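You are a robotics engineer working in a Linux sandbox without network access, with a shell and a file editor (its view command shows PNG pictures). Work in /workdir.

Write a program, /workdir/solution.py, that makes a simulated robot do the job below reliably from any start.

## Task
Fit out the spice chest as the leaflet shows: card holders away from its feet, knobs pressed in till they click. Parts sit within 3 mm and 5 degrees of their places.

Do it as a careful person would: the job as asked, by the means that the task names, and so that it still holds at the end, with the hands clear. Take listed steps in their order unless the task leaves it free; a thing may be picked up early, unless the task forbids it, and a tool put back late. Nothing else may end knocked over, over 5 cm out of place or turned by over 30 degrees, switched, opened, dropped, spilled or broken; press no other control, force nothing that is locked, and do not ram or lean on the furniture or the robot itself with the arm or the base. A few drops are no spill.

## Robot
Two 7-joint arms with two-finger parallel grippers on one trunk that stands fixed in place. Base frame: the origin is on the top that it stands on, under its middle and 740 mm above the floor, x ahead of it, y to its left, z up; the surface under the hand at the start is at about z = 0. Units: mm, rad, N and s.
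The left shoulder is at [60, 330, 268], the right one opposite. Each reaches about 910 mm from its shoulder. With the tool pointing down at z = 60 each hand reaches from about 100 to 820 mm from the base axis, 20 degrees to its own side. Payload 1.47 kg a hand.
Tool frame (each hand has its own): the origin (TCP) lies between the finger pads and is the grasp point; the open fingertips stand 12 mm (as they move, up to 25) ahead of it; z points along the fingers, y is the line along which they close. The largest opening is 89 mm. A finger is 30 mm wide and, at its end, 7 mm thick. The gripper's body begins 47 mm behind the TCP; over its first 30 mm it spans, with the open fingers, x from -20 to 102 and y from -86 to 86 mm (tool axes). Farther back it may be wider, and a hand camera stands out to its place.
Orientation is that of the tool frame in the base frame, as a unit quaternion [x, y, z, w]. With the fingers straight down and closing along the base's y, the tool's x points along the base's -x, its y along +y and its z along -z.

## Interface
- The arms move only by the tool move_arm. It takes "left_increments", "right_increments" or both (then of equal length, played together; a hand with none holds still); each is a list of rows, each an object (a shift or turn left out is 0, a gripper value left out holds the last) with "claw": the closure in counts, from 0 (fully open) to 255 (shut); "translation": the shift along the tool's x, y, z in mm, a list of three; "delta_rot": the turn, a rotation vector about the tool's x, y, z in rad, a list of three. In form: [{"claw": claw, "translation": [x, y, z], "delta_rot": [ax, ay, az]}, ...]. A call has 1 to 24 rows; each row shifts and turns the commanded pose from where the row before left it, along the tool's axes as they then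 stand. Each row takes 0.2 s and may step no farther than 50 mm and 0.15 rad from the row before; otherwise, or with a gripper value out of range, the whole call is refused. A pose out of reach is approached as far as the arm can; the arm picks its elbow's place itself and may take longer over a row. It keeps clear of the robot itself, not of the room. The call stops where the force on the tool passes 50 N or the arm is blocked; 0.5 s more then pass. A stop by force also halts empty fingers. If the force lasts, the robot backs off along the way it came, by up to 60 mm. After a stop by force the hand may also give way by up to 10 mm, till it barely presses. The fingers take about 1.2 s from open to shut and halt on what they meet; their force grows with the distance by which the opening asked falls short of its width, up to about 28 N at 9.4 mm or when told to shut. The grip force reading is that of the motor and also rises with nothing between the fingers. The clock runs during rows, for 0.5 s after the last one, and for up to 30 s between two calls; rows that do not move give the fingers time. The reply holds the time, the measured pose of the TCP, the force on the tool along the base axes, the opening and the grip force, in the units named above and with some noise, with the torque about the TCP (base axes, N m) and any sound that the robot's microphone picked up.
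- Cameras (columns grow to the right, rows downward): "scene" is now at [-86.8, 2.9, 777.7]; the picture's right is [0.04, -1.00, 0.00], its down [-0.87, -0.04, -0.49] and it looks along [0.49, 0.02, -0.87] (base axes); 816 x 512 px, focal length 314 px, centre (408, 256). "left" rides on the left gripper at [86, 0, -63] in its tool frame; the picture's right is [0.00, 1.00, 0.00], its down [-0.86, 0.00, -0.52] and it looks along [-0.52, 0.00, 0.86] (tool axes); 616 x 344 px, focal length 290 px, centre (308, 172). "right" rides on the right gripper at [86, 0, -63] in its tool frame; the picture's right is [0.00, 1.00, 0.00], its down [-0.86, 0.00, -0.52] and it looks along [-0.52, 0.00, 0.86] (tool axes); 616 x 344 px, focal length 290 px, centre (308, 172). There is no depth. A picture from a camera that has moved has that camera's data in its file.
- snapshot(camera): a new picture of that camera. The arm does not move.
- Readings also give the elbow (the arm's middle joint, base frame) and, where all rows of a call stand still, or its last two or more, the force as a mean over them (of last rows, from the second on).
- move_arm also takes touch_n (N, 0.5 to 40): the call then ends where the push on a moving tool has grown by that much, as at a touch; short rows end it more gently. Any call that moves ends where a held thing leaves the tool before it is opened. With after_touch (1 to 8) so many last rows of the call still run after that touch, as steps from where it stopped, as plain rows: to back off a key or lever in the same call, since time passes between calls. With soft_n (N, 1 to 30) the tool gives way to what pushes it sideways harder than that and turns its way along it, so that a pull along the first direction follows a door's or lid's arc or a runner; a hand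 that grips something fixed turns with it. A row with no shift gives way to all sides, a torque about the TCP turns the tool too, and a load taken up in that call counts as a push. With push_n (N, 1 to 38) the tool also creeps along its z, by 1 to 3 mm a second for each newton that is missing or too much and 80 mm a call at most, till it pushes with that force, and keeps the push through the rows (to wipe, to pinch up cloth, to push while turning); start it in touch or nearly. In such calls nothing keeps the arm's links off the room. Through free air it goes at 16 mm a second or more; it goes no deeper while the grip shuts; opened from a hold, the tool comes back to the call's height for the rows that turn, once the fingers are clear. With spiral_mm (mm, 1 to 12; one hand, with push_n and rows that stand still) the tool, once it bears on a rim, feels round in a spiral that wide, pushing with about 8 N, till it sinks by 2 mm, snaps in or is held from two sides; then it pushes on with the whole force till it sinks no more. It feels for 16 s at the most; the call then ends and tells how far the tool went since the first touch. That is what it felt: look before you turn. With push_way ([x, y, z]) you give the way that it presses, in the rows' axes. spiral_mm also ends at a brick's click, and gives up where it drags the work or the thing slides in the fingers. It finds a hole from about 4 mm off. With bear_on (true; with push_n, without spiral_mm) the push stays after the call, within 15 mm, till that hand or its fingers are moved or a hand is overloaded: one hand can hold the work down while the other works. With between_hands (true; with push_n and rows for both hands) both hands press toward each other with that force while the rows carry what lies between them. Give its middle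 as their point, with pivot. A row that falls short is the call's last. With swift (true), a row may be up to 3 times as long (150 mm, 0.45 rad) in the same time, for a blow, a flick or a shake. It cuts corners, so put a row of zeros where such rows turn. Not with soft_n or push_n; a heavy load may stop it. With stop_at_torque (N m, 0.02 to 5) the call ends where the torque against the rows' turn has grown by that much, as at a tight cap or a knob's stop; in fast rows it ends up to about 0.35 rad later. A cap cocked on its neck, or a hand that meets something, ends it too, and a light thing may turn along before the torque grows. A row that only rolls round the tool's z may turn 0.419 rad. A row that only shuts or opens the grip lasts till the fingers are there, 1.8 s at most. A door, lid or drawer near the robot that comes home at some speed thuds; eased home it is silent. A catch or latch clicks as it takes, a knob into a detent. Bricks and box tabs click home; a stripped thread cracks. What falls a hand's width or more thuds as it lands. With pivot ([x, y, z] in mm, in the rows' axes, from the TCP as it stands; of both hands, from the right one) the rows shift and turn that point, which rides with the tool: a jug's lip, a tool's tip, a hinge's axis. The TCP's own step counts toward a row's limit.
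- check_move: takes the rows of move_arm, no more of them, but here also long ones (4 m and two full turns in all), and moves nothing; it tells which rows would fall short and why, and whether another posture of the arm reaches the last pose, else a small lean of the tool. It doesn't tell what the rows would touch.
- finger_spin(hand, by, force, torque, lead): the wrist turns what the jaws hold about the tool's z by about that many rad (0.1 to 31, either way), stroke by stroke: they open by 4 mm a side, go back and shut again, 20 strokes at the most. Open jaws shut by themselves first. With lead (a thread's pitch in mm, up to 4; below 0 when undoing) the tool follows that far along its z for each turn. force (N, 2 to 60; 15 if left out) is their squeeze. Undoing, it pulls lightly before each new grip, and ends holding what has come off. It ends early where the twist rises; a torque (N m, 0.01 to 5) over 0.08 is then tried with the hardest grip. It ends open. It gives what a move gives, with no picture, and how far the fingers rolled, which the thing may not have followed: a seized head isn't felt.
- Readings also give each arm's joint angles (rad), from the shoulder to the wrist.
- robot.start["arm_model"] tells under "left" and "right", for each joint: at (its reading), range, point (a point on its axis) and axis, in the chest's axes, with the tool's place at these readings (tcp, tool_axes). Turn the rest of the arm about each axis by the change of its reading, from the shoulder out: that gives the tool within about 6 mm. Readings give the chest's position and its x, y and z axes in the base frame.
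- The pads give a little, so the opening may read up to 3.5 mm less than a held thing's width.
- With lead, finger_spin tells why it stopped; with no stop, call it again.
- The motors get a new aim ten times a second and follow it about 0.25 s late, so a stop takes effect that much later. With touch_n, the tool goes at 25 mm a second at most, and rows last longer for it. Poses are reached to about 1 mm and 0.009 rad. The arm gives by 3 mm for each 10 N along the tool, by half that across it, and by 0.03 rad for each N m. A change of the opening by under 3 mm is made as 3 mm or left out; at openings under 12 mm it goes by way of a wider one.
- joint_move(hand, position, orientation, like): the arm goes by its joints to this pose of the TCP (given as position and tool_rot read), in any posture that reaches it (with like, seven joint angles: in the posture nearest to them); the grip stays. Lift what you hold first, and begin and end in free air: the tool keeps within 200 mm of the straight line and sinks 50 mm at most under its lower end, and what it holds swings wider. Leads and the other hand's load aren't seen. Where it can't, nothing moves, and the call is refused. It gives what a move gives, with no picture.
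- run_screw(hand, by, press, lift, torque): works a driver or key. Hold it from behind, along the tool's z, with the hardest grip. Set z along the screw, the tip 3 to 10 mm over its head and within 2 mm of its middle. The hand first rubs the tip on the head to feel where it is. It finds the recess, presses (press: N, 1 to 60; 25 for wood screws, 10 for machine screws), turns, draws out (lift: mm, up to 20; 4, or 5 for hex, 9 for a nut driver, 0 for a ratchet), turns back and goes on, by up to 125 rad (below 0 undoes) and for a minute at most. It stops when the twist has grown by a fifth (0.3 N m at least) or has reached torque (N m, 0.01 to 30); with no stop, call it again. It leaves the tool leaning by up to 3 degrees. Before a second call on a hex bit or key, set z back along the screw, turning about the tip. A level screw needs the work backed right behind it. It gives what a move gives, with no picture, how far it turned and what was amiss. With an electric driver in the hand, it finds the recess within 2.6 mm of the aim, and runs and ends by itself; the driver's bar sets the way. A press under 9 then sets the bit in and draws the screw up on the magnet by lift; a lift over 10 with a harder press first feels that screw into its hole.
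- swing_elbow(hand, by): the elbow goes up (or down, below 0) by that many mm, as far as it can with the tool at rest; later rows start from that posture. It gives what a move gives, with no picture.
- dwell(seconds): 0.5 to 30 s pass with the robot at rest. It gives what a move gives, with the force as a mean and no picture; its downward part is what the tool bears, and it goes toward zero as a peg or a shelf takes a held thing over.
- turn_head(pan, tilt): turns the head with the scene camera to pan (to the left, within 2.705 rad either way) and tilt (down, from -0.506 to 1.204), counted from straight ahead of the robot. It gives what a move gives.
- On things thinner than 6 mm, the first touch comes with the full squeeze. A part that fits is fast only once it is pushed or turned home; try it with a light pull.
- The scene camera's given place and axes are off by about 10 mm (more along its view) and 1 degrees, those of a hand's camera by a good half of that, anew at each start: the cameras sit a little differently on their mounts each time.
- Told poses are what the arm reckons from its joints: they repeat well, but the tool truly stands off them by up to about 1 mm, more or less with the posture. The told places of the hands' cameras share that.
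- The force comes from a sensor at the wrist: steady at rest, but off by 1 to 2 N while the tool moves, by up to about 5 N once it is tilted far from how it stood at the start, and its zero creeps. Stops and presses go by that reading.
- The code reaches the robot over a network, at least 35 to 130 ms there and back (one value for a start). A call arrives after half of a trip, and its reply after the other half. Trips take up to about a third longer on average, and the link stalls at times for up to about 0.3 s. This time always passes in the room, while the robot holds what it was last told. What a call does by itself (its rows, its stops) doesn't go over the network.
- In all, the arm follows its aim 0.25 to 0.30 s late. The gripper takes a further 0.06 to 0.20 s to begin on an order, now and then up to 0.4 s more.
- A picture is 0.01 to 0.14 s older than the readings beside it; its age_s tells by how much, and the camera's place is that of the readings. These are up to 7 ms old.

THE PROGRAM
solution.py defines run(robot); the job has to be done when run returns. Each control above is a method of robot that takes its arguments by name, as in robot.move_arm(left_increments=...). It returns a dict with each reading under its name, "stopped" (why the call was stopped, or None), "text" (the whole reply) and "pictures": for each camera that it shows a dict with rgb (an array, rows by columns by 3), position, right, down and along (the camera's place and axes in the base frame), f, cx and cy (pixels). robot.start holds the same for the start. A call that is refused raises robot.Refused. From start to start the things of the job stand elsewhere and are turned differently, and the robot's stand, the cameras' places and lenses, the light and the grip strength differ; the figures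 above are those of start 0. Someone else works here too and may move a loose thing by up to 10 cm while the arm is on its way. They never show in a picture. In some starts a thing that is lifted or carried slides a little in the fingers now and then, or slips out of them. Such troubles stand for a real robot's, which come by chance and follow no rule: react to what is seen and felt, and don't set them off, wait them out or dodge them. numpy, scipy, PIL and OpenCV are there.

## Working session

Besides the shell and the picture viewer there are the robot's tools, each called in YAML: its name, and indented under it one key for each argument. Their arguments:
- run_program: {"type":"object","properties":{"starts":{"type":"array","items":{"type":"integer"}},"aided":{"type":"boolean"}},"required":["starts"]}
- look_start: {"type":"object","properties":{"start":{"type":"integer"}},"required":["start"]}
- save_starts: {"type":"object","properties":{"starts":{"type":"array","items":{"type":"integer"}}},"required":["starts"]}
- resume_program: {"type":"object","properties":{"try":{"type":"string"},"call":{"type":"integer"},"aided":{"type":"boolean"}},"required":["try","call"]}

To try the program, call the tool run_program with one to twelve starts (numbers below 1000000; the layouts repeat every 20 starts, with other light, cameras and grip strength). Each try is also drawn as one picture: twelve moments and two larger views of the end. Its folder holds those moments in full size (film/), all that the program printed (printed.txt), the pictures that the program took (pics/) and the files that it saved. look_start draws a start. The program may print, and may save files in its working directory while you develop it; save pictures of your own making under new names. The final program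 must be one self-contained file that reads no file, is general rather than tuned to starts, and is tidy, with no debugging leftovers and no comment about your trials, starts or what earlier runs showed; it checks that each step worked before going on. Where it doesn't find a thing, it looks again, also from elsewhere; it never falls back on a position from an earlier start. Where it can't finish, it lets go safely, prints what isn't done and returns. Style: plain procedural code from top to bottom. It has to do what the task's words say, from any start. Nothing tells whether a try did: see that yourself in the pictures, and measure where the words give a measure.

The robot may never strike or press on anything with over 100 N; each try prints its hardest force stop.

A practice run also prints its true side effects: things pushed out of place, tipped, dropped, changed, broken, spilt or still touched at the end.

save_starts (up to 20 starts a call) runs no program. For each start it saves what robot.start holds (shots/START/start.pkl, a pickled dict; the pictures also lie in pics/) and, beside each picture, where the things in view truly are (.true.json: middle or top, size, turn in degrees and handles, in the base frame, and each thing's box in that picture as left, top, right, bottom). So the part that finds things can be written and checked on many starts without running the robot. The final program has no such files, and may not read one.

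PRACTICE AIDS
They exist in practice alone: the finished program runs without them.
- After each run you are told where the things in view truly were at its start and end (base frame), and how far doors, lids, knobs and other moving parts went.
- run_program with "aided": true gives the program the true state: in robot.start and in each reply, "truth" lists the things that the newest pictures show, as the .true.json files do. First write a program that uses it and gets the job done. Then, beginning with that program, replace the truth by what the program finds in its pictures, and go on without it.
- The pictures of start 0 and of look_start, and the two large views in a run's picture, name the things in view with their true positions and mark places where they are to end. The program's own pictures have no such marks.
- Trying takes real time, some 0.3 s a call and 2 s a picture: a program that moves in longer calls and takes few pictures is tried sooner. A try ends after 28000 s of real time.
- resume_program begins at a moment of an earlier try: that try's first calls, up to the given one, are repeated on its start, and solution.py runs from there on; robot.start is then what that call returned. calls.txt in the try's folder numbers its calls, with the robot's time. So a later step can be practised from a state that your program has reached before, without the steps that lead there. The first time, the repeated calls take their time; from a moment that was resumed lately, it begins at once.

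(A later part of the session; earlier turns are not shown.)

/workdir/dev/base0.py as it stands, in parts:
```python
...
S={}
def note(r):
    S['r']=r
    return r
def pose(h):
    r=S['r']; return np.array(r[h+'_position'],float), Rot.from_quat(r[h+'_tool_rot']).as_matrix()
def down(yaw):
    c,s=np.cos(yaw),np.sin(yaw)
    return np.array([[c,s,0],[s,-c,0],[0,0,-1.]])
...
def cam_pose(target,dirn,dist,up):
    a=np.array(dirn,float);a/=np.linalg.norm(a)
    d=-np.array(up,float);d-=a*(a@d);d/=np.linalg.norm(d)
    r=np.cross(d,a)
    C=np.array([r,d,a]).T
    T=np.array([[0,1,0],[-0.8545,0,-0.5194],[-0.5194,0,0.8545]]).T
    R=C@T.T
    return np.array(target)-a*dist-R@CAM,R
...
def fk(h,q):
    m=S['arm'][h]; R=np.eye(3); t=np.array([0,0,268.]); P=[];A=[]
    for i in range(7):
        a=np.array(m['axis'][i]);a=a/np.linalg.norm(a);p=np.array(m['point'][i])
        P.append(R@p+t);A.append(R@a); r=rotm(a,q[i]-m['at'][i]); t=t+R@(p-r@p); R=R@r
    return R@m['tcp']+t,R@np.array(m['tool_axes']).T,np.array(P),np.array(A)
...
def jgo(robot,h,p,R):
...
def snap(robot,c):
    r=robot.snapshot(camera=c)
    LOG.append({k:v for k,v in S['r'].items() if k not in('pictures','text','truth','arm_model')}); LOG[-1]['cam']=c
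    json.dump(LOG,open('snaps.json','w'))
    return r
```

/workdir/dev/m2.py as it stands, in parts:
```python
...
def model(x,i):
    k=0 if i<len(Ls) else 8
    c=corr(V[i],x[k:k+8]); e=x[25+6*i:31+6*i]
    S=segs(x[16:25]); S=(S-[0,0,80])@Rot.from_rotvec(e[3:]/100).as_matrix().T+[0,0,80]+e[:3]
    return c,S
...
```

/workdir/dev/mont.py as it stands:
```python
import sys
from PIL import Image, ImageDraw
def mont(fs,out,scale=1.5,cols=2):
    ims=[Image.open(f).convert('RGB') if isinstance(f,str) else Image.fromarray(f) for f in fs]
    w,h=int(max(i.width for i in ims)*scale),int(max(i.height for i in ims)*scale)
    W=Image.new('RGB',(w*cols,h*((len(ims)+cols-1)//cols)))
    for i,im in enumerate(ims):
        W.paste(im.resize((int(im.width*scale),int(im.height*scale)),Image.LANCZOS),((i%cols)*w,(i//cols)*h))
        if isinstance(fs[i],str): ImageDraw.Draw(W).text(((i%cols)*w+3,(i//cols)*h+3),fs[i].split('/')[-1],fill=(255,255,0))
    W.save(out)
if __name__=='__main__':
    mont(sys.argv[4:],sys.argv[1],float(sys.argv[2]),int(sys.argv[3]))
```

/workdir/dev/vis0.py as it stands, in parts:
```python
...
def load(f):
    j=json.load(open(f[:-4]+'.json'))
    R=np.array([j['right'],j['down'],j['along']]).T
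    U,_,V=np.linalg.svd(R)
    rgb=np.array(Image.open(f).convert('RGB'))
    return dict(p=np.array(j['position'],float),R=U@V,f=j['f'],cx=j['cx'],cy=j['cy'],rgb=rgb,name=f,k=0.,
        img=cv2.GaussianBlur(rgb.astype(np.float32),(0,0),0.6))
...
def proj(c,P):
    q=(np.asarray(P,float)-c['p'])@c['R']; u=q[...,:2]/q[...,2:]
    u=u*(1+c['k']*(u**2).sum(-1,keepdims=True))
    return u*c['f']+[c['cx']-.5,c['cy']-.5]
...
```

View /workdir/pics/a.png

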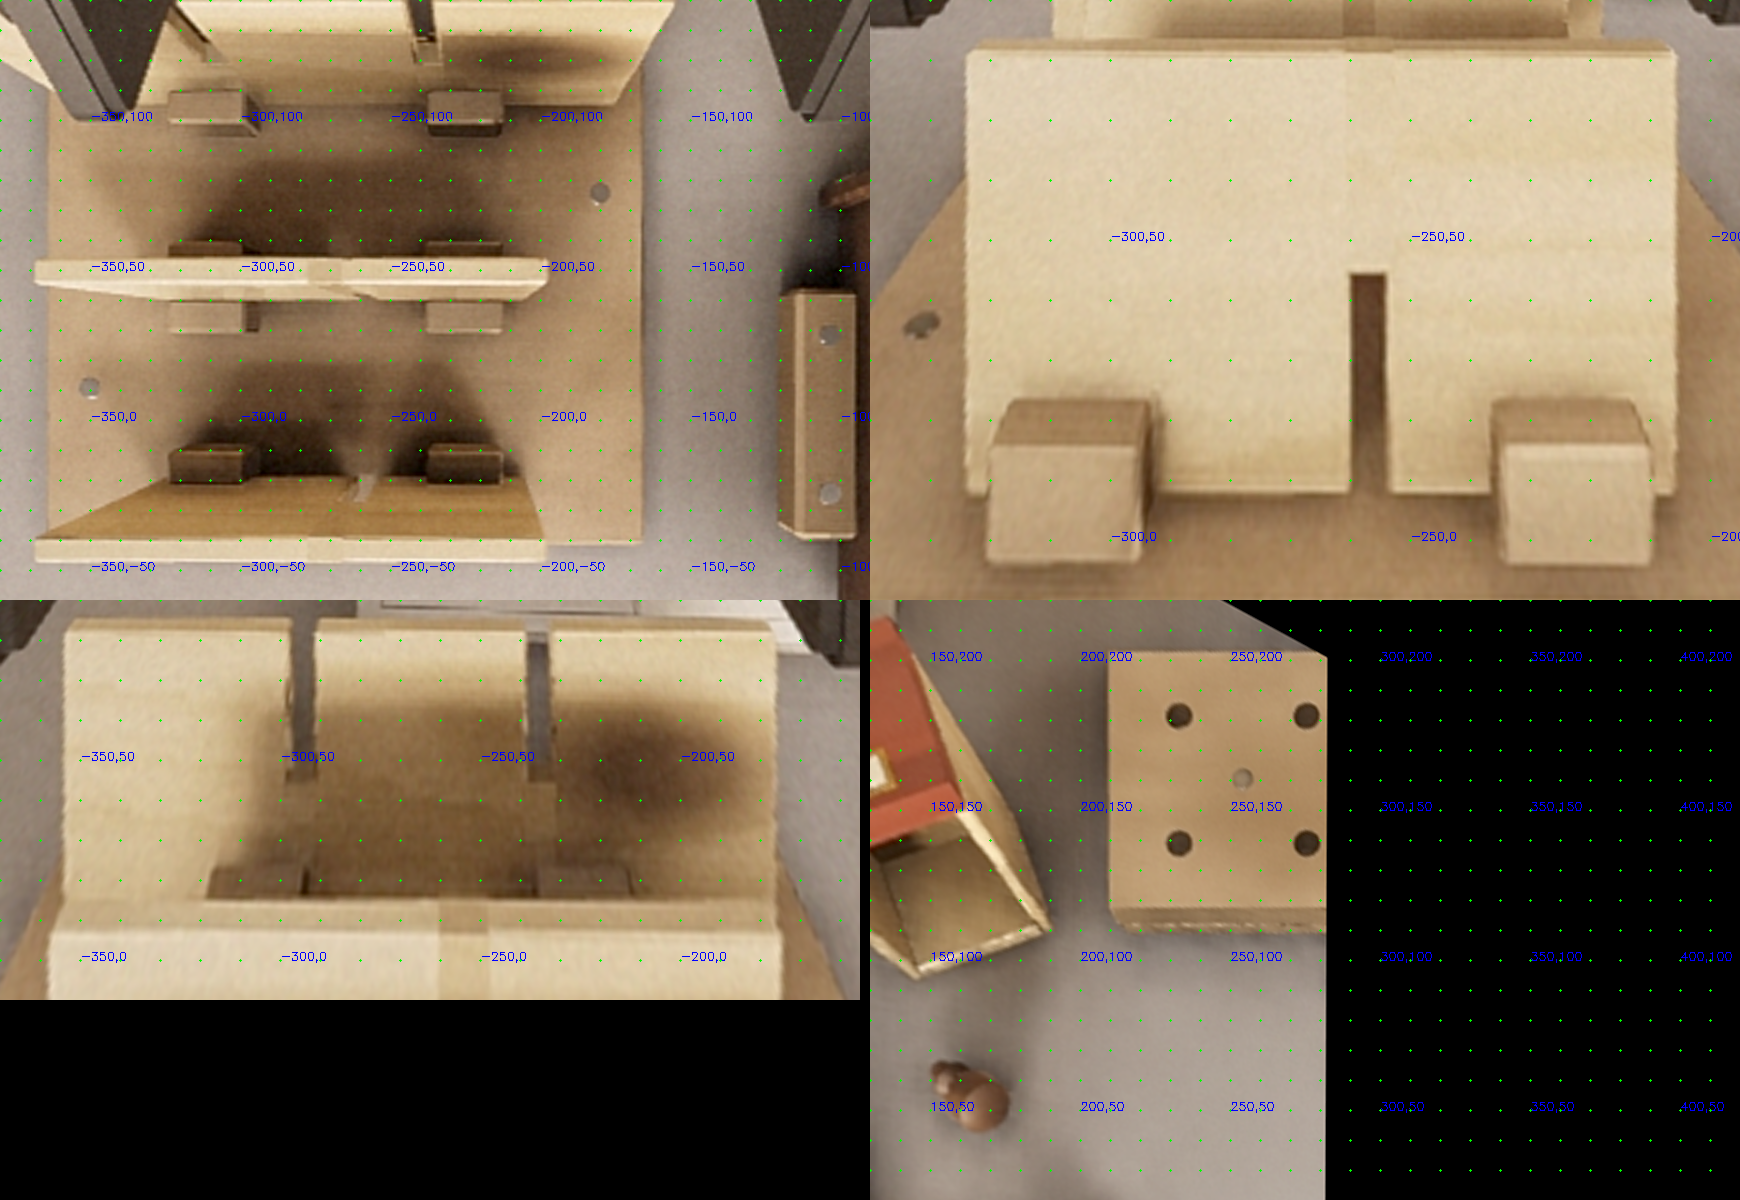

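```bash
cd /workdir
mkdir -p src; cat > src/1_base.py <<'EOF'
"""Fits out the spice chest: long divider, short dividers, deep drawers, shallow drawers, knobs.

Poses are 4 x 4 matrices in mm. Every part is measured by fitting its model to pictures: where it
lies, again in the fingers, and once more in its place.
"""
import itertools

import cv2
import numpy as np
from scipy.spatial.transform import Rotation

HANDS = ("left", "right")
UP = np.array([0.0, 0.0, 1.0])


class Trouble(Exception):
    """A step did not work out."""


# ---------------------------------------------------------------- poses

def shift(x=0.0, y=0.0, z=0.0):
    T = np.eye(4)
    T[:3, 3] = x, y, z
    return T


def twist(step):
    """The pose for three shifts and a rotation vector."""
    T = shift(*step[:3])
    T[:3, :3] = Rotation.from_rotvec(step[3:]).as_matrix()
    return T


def turn(axis, degrees):
    T = np.eye(4)
    i, j = {"x": (1, 2), "y": (2, 0), "z": (0, 1)}[axis]
    T[i, i] = T[j, j] = np.cos(np.radians(degrees))
    T[j, i] = np.sin(np.radians(degrees))
    T[i, j] = -T[j, i]
    return T


def inv(T):
    return np.linalg.inv(T)


def apply(T, points):
    return np.asarray(points, float) @ np.swapaxes(T[..., :3, :3], -1, -2) + (
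        T[:3, 3] if T.ndim == 2 else T[..., None, :3, 3])


def unit(v):
    v = np.asarray(v, float)
    return v / np.maximum(np.linalg.norm(v, axis=-1, keepdims=True), 1e-9)


def rotation_vector(T):
    return Rotation.from_matrix(T[..., :3, :3]).as_rotvec()


def heading(T):
    return np.degrees(np.arctan2(T[1, 0], T[0, 0]))


def apart(A, B):
    """The distance in mm and the angle in degrees between two poses."""
    return np.linalg.norm(A[:3, 3] - B[:3, 3]), np.degrees(np.linalg.norm(rotation_vector(inv(A) @ B)))


def frame_along(origin, z):
    """A pose at origin whose z axis is z."""
    T = shift(*origin)
    z = unit(z)
    x = unit(np.cross(np.eye(3)[np.argmin(np.abs(z))], z))
    T[:3, :3] = np.column_stack([x, np.cross(z, x), z])
    return T


def raised(T, height):
    return shift(z=height) @ T


DOWN = turn("x", 180)


# ---------------------------------------------------------------- the arms

def arm_chain(model, trunk):
    """The fixed transforms between an arm's joints, from the robot's own description."""
    frames = [trunk @ frame_along(p, a) for p, a in zip(model["point"], model["axis"])]
    tool = shift(*model["tcp"])
    tool[:3, :3] = Rotation.from_matrix(np.transpose(model["tool_axes"])).as_matrix()
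    frames.append(trunk @ tool)
    links = [frames[0]] + [inv(a) @ b for a, b in zip(frames, frames[1:])]
    return {"links": links, "at": np.array(model["at"]), "range": np.array(model["range"]),
            "side": np.sign(frames[0][2, 2]), "shoulder": frames[1][:3, 3]}


def forward(arm, q):
    """Tool poses, joint points and joint axes for rows of joint angles."""
    q = np.atleast_2d(q) - arm["at"]
    T = np.tile(arm["links"][0], (len(q), 1, 1))
    points, axes = np.empty((2, len(q), 7, 3))
    for i in range(7):
        points[:, i], axes[:, i] = T[:, :3, 3], T[:, :3, 2]
        c, s = np.cos(q[:, i, None]), np.sin(q[:, i, None])
        T[:, :, 0], T[:, :, 1] = c * T[:, :, 0] + s * T[:, :, 1], c * T[:, :, 1] - s * T[:, :, 0]
        T = T @ arm["links"][i + 1]
    return T, points, axes


def inverse(arm, goals, seeds, swivel=1.0, steps=30):
    """Joint angles near the seeds that reach the goals, and which of them do so clear of the limits."""
    q = np.array(seeds, float)
    low, high = arm["range"][:, 0] + 0.1, arm["range"][:, 1] - 0.1
    low[3] = 0.62
    ease = np.array([1, 1, swivel, 1, 1, 1, 1.0])
    todo = np.arange(len(q))
    for _ in range(steps):
        T, points, axes = forward(arm, q[todo])
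        error = np.hstack([(goals[todo, :3, 3] - T[:, :3, 3]) / 300,
                           rotation_vector(goals[todo, :3, :3] @ T[:, :3, :3].transpose(0, 2, 1))])
        off = np.abs(error).max(1) > 5e-4
        todo = todo[off]
        if not len(todo):
            break
        J = np.concatenate([np.cross(axes[off], T[off, None, :3, 3] - points[off]) / 300, axes[off]], 2) * ease[:, None]
        step = ease * (J @ np.linalg.solve(J.transpose(0, 2, 1) @ J + 1e-3 * np.eye(6), error[off, :, None]))[..., 0]
        q[todo] += step * np.minimum(1, 0.5 / np.abs(step[:, :6]).max(1, keepdims=True).clip(1e-9))
        q[:, :6] = np.clip(q[:, :6], low[:6], high[:6])
    good = np.ones(len(q), bool)
    good[todo] = False
    if swivel < 1:
        q[:, 6] = (q[:, 6] + np.pi) % (2 * np.pi) - np.pi
    return q, good & (q[:, 6] > low[6]) & (q[:, 6] < high[6])


def postures(arm, goals, swivel):
    """Elbow-up postures for the goals, with the upper arm rolled by about swivel."""
    wrist = goals[:, :3, 3] - 240 * goals[:, :3, 2] - arm["shoulder"]
    seeds = np.tile([0.0, 0.2, swivel, 1.8, 0.0, 1.3, 0.0], (len(goals), 1))
    seeds[:, 0] = arm["side"] * np.arctan2(wrist[:, 1], wrist[:, 0]) - 0.8 * swivel
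    T = forward(arm, seeds)[0]
    local = T[:, :3, :3].transpose(0, 2, 1) @ goals[:, :3, :3]
    seeds[:, 6] = arm["side"] * np.arctan2(local[:, 1, 0] - local[:, 0, 1], local[:, 0, 0] + local[:, 1, 1])
    return inverse(arm, goals, seeds, swivel=0.05)


# Balls that cover an arm: joint point, (axis, distance along it) twice, radius.
ARM_BALLS = [(1, 1, 0, 2, 0, 60), (1, 1, 50, 2, 0, 60), (1, 1, -50, 2, 0, 60), (1, 1, -45, 2, 60, 58),
             (1, 1, -15, 2, 115, 58), (1, 1, 0, 2, 165, 55), (1, 1, 0, 2, 215, 55), (3, 3, 40, 2, -45, 55),
             (3, 3, 40, 2, 0, 55), (3, 3, -40, 2, 0, 55), (4, 3, -35, 4, -315, 55), (4, 3, 0, 4, -270, 52),
             (4, 3, 0, 4, -220, 50), (4, 3, 0, 4, -170, 50), (4, 5, 20, 4, -120, 48), (4, 5, 45, 4, -60, 45),
             (5, 5, 45, 6, 0, 48), (5, 5, 0, 6, 0, 48), (6, 5, 0, 6, -100, 50), (6, 5, 0, 6, -50, 48),
             (6, 5, 0, 6, 0, 46)]


def arm_balls(arm, q):
    """Tool poses and the balls (x, y, z, radius) round the arm's links."""
    T, points, axes = forward(arm, q)
    axes = axes * arm["side"]
    balls = np.empty((len(T), len(ARM_BALLS), 4))
    for k, (joint, a, along_a, b, along_b, radius) in enumerate(ARM_BALLS):
        balls[:, k, :3] = points[:, joint] + along_a * axes[:, a] + along_b * axes[:, b]
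        balls[:, k, 3] = radius
    return T, balls


def tip_reach(width):
    """How far the fingertips stand ahead of the TCP: they swing on 55 mm links."""
    return np.sqrt(55.0 ** 2 - (width / 2 - 8.9) ** 2) - 30.0


def hand_balls(width):
    """The balls round the gripper at an opening, in tool axes."""
    tip, half = tip_reach(width), width / 2
    balls = []
    for s in (-1, 1):
        balls += [(x, s * (half + 3.5), tip - z, 3.5) for x in (-12.5, -6, 0, 6, 12.5) for z in (3.5, 10)]
        balls += [(x, s * (half + 6.5), tip - z, 7) for x in (-10, 0, 10) for z in (19, 29, 39)]
        balls += [(x, s * (half + 10), tip - 50, 11) for x in (-8, 8)]
        balls += [(0, s * (half + 24), tip - 62, 13), (0, s * (half + 35), tip - 76, 14)]
        balls += [(x, s * y, -57, 13) for x in (-16, 16) for y in (14, 40)]
        balls += [(0, s * 22, z, 37) for z in (-85, -120)]
    balls += [(-46, 0, -95, 22), (-46, 0, -115, 22), (0, 0, -150, 42), (94, 0, -79, 22), (72, 0, -96, 12),
              (52, 0, -110, 12)]
    return np.array(balls, float)


def carried(T, balls):
    """Balls given in tool axes, at tool poses T."""
    radii = np.broadcast_to(balls[:, 3:], (len(T), len(balls), 1))
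    return np.concatenate([apply(T, balls[:, :3]), radii], 2)
EOF
cat > dev/m4.py <<'EOF'
import sys; sys.path.insert(0,'/workdir/dev')
import vis0, pickle, json, glob
from mont import mont
exec(open('/workdir/src/1_base.py').read())
st=pickle.load(open('/workdir/shots/10/start.pkl','rb'))
arms={h:arm_chain(st['arm_model'][h],shift(0,0,268)) for h in HANDS}
L=json.load(open('/workdir/runs/008_start10/snaps.json'))
fs=sorted(glob.glob('/workdir/runs/008_start10/pics/*.png'))[3:]
out=[]
for i in (0,1,5,6,7,8):
    c=vis0.load(fs[i]); s=1.1 if i<6 else 1.45; im=cv2.resize(c['rgb'],None,fx=s,fy=s)
    for h in HANDS:
        T,b=arm_balls(arms[h],L[i][h+'_joint angles']); b=np.vstack([b[0],carried(T,hand_balls(88.7))[0]]) if L[i]['cam']!=h else b[0][:12]
        for x in b:
            d=x[:3]-c['p']; F=frame_along(x[:3],d); a=np.linspace(0,6.3,40)
            P=apply(F,np.c_[np.cos(a),np.sin(a),0*a]*x[3])
            if ((P-c['p'])@c['R'])[:,2].min()>20: cv2.polylines(im,[(vis0.proj(c,P)*s).astype(np.int32)],True,(255,0,0),1)
    out.append(im)
mont(out,'/workdir/pics/a.png',1,2)
print([ (s,t['centre'],t['tilt']) for s in range(20) for t in json.load(open(f'/workdir/shots/{s}/pics/000_scene.true.json'))['things'] if 'knob' in t['name'] and t['tilt']!=76])
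EOF
python3 dev/m4.py
```

```text
[(4, [290.0, -126.0, 8.0], 79), (6, [416.0, -17.0, 25.0], 0)]
```

View /workdir/pics/a.png

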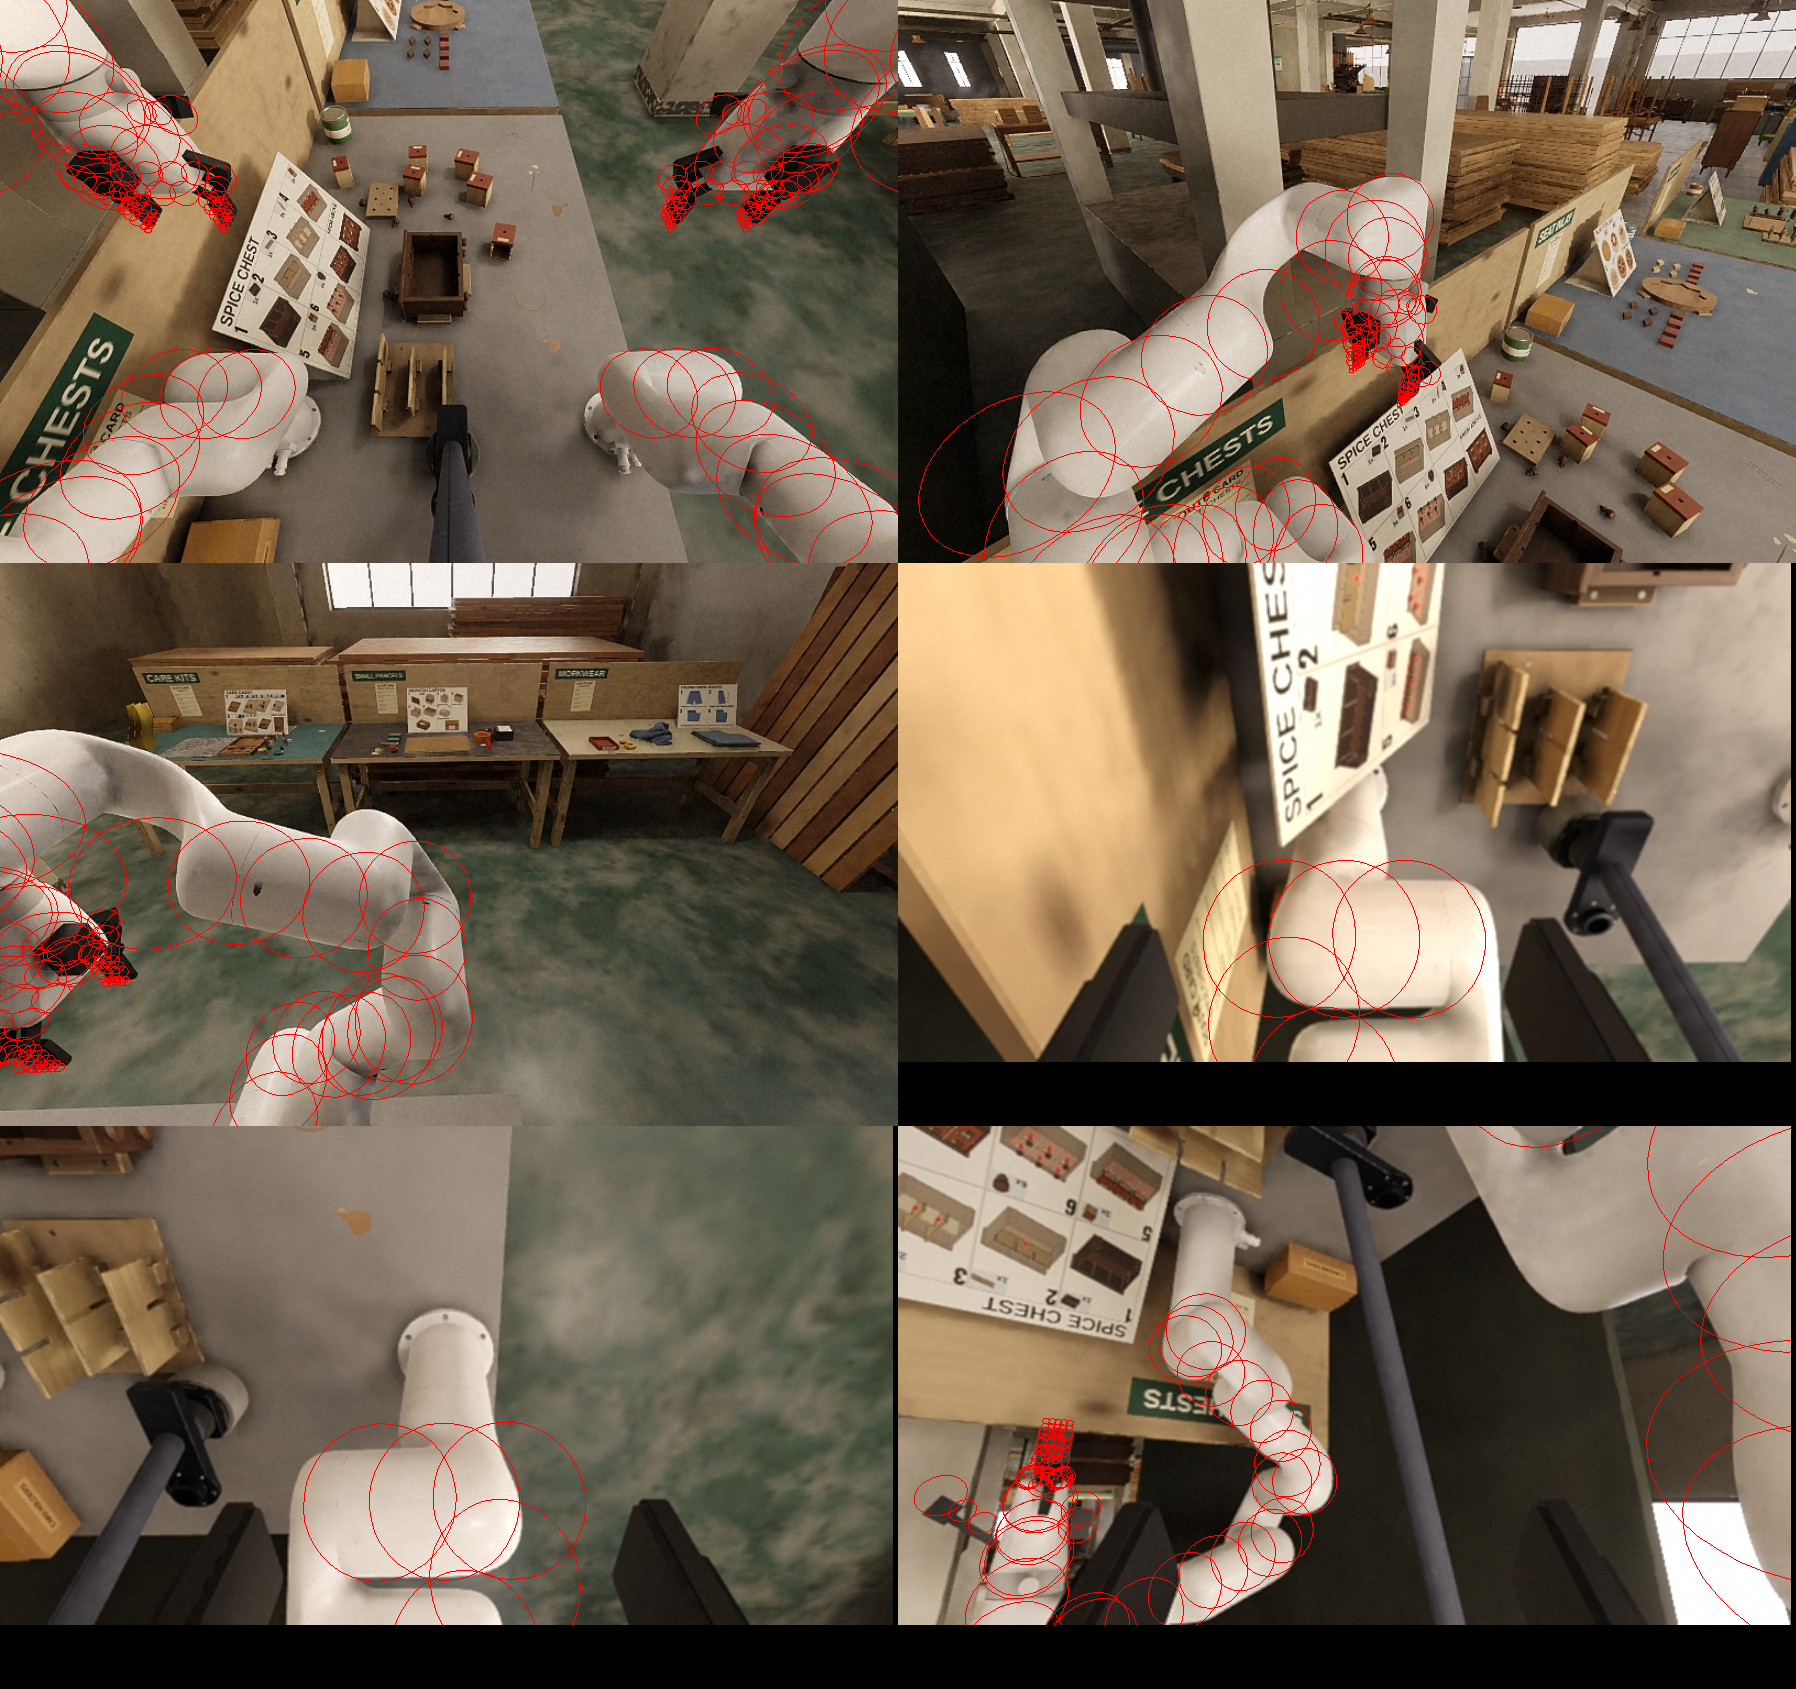

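```bash
cd /workdir; cat dev/base0.py > solution.py; cat >> solution.py <<'EOF'
def run(robot):
    note(robot.start); S['arm']=robot.start['arm_model']
    def toq(h,q):
        p,R,_,_=fk(h,q)
        try: note(robot.joint_move(hand=h,position=p.tolist(),orientation=Rot.from_matrix(R).as_quat().tolist(),like=q))
        except robot.Refused as e: print(e)
    p,R=cam_pose([60,-330,480],[-0.0,-1,-0.0],620,[0,0,-1]); p=p+[150,0,0]
    jgo(robot,'left',p,R)
    for q in ([0,0,0,1.57,0,1.57,0],[-1.57,0,0,1.57,0,1.57,0],[-1.57,-0.3,0,0.9,0,1.57,0],[0,-0.3,0,0.9,0,1.57,0],[0,0,0,1.57,1.57,1.57,0],[0,0,0,1.57,0,3.0,0]):
        toq('right',q); snap(robot,'left')
    toq('right',[0,-0.9,0,2.1,0,1.94,0])
    ex=np.array([-0.7071,-0.7071,0]); ey=np.array([0.7071,-0.7071,0]); ez=np.array([0,0,1.])
    c=np.array([451,185,0.])+ex*0.75
    def W(x,y,z): return c+ex*x+ey*y+ez*z
    h='left'; R=down(np.radians(225))
    def mv(d,n=1,tag='',**k):
        d=R.T@(ex*d[0]+ey*d[1]+ez*d[2])
        rows=[{'translation':(d/n).tolist()} for i in range(n)]
        if 'claw' in k: rows[0]['claw']=k.pop('claw')
        r=note(robot.move_arm(left_increments=rows,**k)); p,R1=pose(h); p=p-c
        print(tag,np.round([p@ex,p@ey,p[2]],1),np.round(Rot.from_matrix(R.T@R1).as_rotvec(),3),r['stopped'],r['left_contact_force'],r['left_torque'],r['left_grip_width'],r['left_gripper_force'],r['clock'],[k for k in r if 'sound' in k or 'heard' in k]); return r
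    jgo(robot,h,W(-245,107,300),R); jgo(robot,h,W(-245,107,130),R); mv([0,0,0],claw=170); snap(robot,h)
    mv([0,0,-45],4); snap(robot,h); mv([0,0,0],claw=255); mv([0,0,0]); snap(robot,h)
    mv([0,0,100],8); snap(robot,h)
    jgo(robot,h,W(20,11,185),R); snap(robot,h)
    for dx,dy in ((0,0),(0,0.6),(0,-0.6),(0,1.2),(0,-1.2),(1,0),(-1,0),(1.7,0),(-1.7,0),(0,2),(0,-2)):
        jgo(robot,h,W(20+dx,11+dy,175),R); mv([0,0,-12],6,'hover')
        if dx==dy==0: snap(robot,h)
        r=mv([0,0,-16],16,'down %s %s'%(dx,dy),touch_n=4)
        if r['stopped']: print(r['text'].split('\n')[:3])
        mv([0,0,25],3,'up')
    snap(robot,h)
EOF
```

```text
(no output)
```

run_program:
  starts: [0]

```text
start 0: the program ran to its end; ended at 125 s after 73 calls; force stops 2, the hardest at 58 N; side effects: none; picture: runs/009_start0/film.png
truly, at the start (base frame, mm): long divider middle [714.0, 297.0, 43.0], turned -135.0 degrees; short divider middle [622.0, 389.0, 43.0], turned -135.0 degrees; short divider middle [668.0, 343.0, 43.0], turned -135.0 degrees; deep drawer middle [295.0, 290.0, 37.0], turned -136.0 degrees; deep drawer middle [195.0, 184.0, 37.0], turned -120.0 degrees; deep drawer middle [129.0, 52.0, 37.0], turned -106.0 degrees; shallow drawer middle [310.0, -199.0, 37.0], turned -149.0 degrees; shallow drawer middle [294.0, 68.0, 37.0], turned 0.0 degrees; shallow drawer middle [433.0, -13.0, 37.0], turned 65.0 degrees; turned knob middle [541.0, 90.0, 8.0], turned 148.0 degrees; turned knob middle [356.0, -253.0, 8.0], turned -22.0 degrees; turned knob middle [180.0, -125.0, 8.0], turned 42.0 degrees; turned knob middle [465.0, 59.0, 8.0], turned 165.0 degrees; turned knob middle [423.0, -172.0, 8.0], turned -123.0 degrees; turned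 knob middle [380.0, 33.0, 8.0], turned 55.0 degrees; spice chest middle [451.0, 185.0, 42.0], turned -135.0 degrees
truly, at the end (base frame, mm): long divider middle [458.0, 192.0, 48.0], turned -125.0 degrees; short divider middle [622.0, 389.0, 43.0], turned -135.0 degrees; short divider middle [668.0, 343.0, 43.0], turned -135.0 degrees; deep drawer middle [295.0, 290.0, 37.0], turned -136.0 degrees; deep drawer middle [195.0, 184.0, 37.0], turned -120.0 degrees; deep drawer middle [129.0, 52.0, 37.0], turned -106.0 degrees; shallow drawer middle [310.0, -199.0, 37.0], turned -149.0 degrees; shallow drawer middle [294.0, 68.0, 37.0], turned 0.0 degrees; shallow drawer middle [433.0, -13.0, 37.0], turned 65.0 degrees; turned knob middle [541.0, 90.0, 8.0], turned 148.0 degrees; turned knob middle [356.0, -253.0, 8.0], turned -22.0 degrees; turned knob middle [180.0, -125.0, 8.0], turned 42.0 degrees; turned knob middle [465.0, 59.0, 8.0], turned 165.0 degrees; turned knob middle [423.0, -172.0, 8.0], turned -123.0 degrees; turned knob middle [380.0, 33.0, 8.0], turned 55.0 degrees; spice chest middle [451.0, 185.0, 42.0], turned -135.0 degrees
[-0.03, 0.04, -0.02] 0.0 22.6 86.2 []
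left jgo [445. 163. 175.] err [-0.2  0.1  0.4] [ 0.002 -0.004 -0.004] None [ 0.57 -0.1  -0.16  2.31 -0.02  0.93 -1.93] [-0.04 -0.    0.04  0.    0.   -0.   -0.  ] 0.8
hover [ 19.3  11.  163.2] [-0.001 -0.003  0.004] None [0.4, -0.1, 0.3] [0.01, 0.06, -0.01] 0.0 22.8 88.9 []
down -1 0 [ 19.  11. 147.] [ 0.002 -0.004  0.004] None [0.0, 0.1, 0.3] [-0.01, 0.0, -0.01] 0.0 22.3 92.7 []
up [ 19.3  10.5 171.8] [ 0.002 -0.004  0.004] None [0.3, 0.3, -0.1] [-0.05, 0.03, -0.01] 0.0 23.0 93.9 []
left jgo [443. 161. 175.] err [-0.4 -0.2 -0.2] [ 0.002 -0.004 -0.004] None [ 0.58 -0.11 -0.16  2.32 -0.02  0.93 -1.93] [-0.05 -0.    0.05  0.    0.   -0.   -0.  ] 0.9
hover [ 21.7  11.3 162.8] [-0.001 -0.003  0.004] None [0.0, 0.0, 0.1] [0.0, 0.01, -0.02] 0.0 22.7 96.6 []
down 1.7 0 [ 21.5  11.2 147.3] [ 0.002 -0.004  0.004] None [0.1, 0.0, 0.2] [0.0, 0.0, -0.01] 0.0 22.5 100.4 []
up [ 21.9  10.5 171.8] [ 0.002 -0.004  0.004] None [0.3, 0.1, 0.0] [-0.02, 0.05, -0.01] 0.0 22.9 101.6 []
left jgo [445. 164. 175.] err [ 0.1 -0.3  0.3] [ 0.002 -0.004 -0.004] None [ 0.57 -0.1  -0.16  2.31 -0.02  0.93 -1.93] [-0.04 -0.    0.05  0.    0.   -0.   -0.  ] 0.9
hover [ 18.1  11.5 163.2] [ 0.002 -0.004  0.004] None [0.3, 0.1, 0.2] [-0.01, 0.04, -0.01] 0.0 22.8 104.3 []
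down -1.7 0 [ 18.2  11.  147.1] [ 0.002 -0.004  0.004] None [-0.2, 0.0, 0.2] [-0.01, -0.03, 0.0] 0.0 22.7 108.2 []
up [ 18.4  10.4 172.1] [ 0.002 -0.004  0.004] None [0.2, 0.1, 0.2] [-0.01, 0.02, -0.01] 0.0 23.0 109.4 []
left jgo [446. 161. 175.] err [-0.5 -0.5 -0.5] [ 0.002 -0.004 -0.004] None [ 0.57 -0.1  -0.16  2.31 -0.02  0.93 -1.93] [-0.05 -0.    0.05  0.    0.   -0.   -0.  ] 0.8
hover [ 20.2  13.  163.1] [-0.001 -0.003  0.004] None [0.1, 0.2, 0.1] [-0.03, 0.01, -0.01] 0.0 22.3 112.1 []
down 0 2 [ 20.1  12.7 146.9] [ 0.002 -0.004  0.004] None [0.0, 0.3, 0.2] [-0.05, -0.01, -0.01] 0.0 22.8 115.9 []
up [ 19.8  12.6 171.6] [ 0.002 -0.004  0.004] None [0.2, -0.1, 0.1] [0.0, 0.03, -0.01] 0.0 22.2 117.2 []
left jgo [443. 164. 175.] err [-0.1 -0.1 -0.1] [ 0.002 -0.004 -0.004] None [ 0.57 -0.11 -0.16  2.32 -0.02  0.93 -1.93] [-0.06 -0.    0.06  0.    0.   -0.   -0.01] 0.8
hover [ 20.1   9.1 162.8] [-0.001 -0.003  0.004] None [0.1, 0.3, 0.1] [-0.05, 0.02, -0.01] 0.0 22.7 119.8 []
down 0 -2 [ 20.6   8.8 146.9] [ 0.002 -0.004  0.004] None [0.1, 0.0, 0.1] [0.0, 0.01, -0.01] 0.0 22.4 123.7 []
up [ 20.    9.1 172.2] [ 0.002 -0.004  0.004] None [0.0, 0.1, 0.0] [-0.01, 0.0, -0.01] 0.0 22.8 124.9 []
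```

```bash
cd /workdir; grep -v -e jgo -e '^up' runs/009_start0/printed.txt | cut -c1-200 | head -24; F=($(ls runs/009_start0/pics/*.png | tail -n +10)); python3 dev/mont.py pics/b.png 1 3 ${F[@]}
```

```text
it found no way there; nothing moved
 [-245.3  106.6  130.1] [-0.003  0.001 -0.   ] None [0.2, 0.0, 0.1] [0.01, 0.02, -0.01] 29.9 0.1 30.4 []
 [-245.2  107.1   85.5] [-0.003  0.001 -0.   ] None [0.4, -0.1, 0.4] [0.01, 0.06, -0.01] 29.9 0.0 31.9 []
 [-244.9  107.    85.1] [-0.003  0.001 -0.   ] None [0.3, -0.3, 0.3] [0.01, 0.03, -0.01] 6.0 27.6 33.9 []
 [-244.9  107.    85.1] [-0.003  0.001 -0.   ] None [0.4, -0.2, 0.1] [0.01, 0.03, -0.01] 6.0 28.1 34.7 []
 [-245.2  106.8  185.6] [-0.003  0.001 -0.   ] None [0.2, 0.1, -0.9] [-0.02, 0.04, -0.01] 6.0 27.2 37.0 []
hover [ 19.9  11.  162.6] [-0.001 -0.003  0.004] None [0.2, 0.2, -0.1] [-0.02, 0.03, 0.0] 0.0 22.5 42.2 []
down 0 0 [ 20.2  10.7 146.7] [ 0.002 -0.004  0.004] None [0.1, 0.1, 0.0] [-0.02, 0.02, -0.01] 0.0 22.9 46.2 []
hover [ 20.2  11.9 162.8] [ 0.002 -0.004  0.004] None [0.1, 0.1, 0.1] [-0.01, 0.01, -0.01] 0.0 22.5 50.1 []
down 0 0.6 [ 20.1  11.9 146.8] [ 0.002 -0.004  0.004] None [0.3, 0.0, 0.1] [0.0, 0.04, -0.01] 0.0 22.8 54.0 []
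hover [ 20.3  10.2 163. ] [ 0.002 -0.004  0.004] None [0.0, 0.5, 0.3] [-0.08, 0.0, 0.0] 0.0 22.6 57.9 []
down 0 -0.6 [ 20.1  10.5 147. ] [ 0.002 -0.004  0.004] None [0.2, 0.1, 0.1] [-0.01, 0.03, -0.01] 0.0 22.9 61.7 []
hover [ 19.9  12.4 162.7] [-0.001 -0.003  0.004] None [0.2, 0.1, 0.2] [-0.01, 0.04, -0.01] 0.0 22.4 65.6 []
down 0 1.2 [ 20.1  12.4 146.6] [ 0.002 -0.004  0.004] None [0.1, 0.2, 0.0] [-0.03, 0.02, 0.0] 0.0 23.1 69.4 []
hover [ 20.4   9.7 162.5] [-0.001 -0.003  0.004] None [0.2, 0.1, 0.3] [-0.02, 0.02, -0.01] 0.0 22.6 73.4 []
down 0 -1.2 [ 20.3  10.2 147.3] [ 0.002 -0.004  0.004] None [0.2, 0.2, 0.4] [-0.04, 0.02, -0.01] 0.0 23.3 77.2 []
hover [ 20.9  11.  162.9] [-0.001 -0.003  0.004] None [0.0, 0.3, 0.0] [-0.05, 0.0, -0.01] 0.0 22.9 81.1 []
down 1 0 [ 20.9  10.9 146.5] [ 0.002 -0.004  0.004] None [0.2, 0.1, 0.1] [-0.02, 0.02, -0.01] 0.0 23.0 84.9 []
hover [ 19.3  11.  163.2] [-0.001 -0.003  0.004] None [0.4, -0.1, 0.3] [0.01, 0.06, -0.01] 0.0 22.8 88.9 []
down -1 0 [ 19.  11. 147.] [ 0.002 -0.004  0.004] None [0.0, 0.1, 0.3] [-0.01, 0.0, -0.01] 0.0 22.3 92.7 []
hover [ 21.7  11.3 162.8] [-0.001 -0.003  0.004] None [0.0, 0.0, 0.1] [0.0, 0.01, -0.02] 0.0 22.7 96.6 []
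down 1.7 0 [ 21.5  11.2 147.3] [ 0.002 -0.004  0.004] None [0.1, 0.0, 0.2] [0.0, 0.0, -0.01] 0.0 22.5 100.4 []
hover [ 18.1  11.5 163.2] [ 0.002 -0.004  0.004] None [0.3, 0.1, 0.2] [-0.01, 0.04, -0.01] 0.0 22.8 104.3 []
down -1.7 0 [ 18.2  11.  147.1] [ 0.002 -0.004  0.004] None [-0.2, 0.0, 0.2] [-0.01, -0.03, 0.0] 0.0 22.7 108.2 []
```

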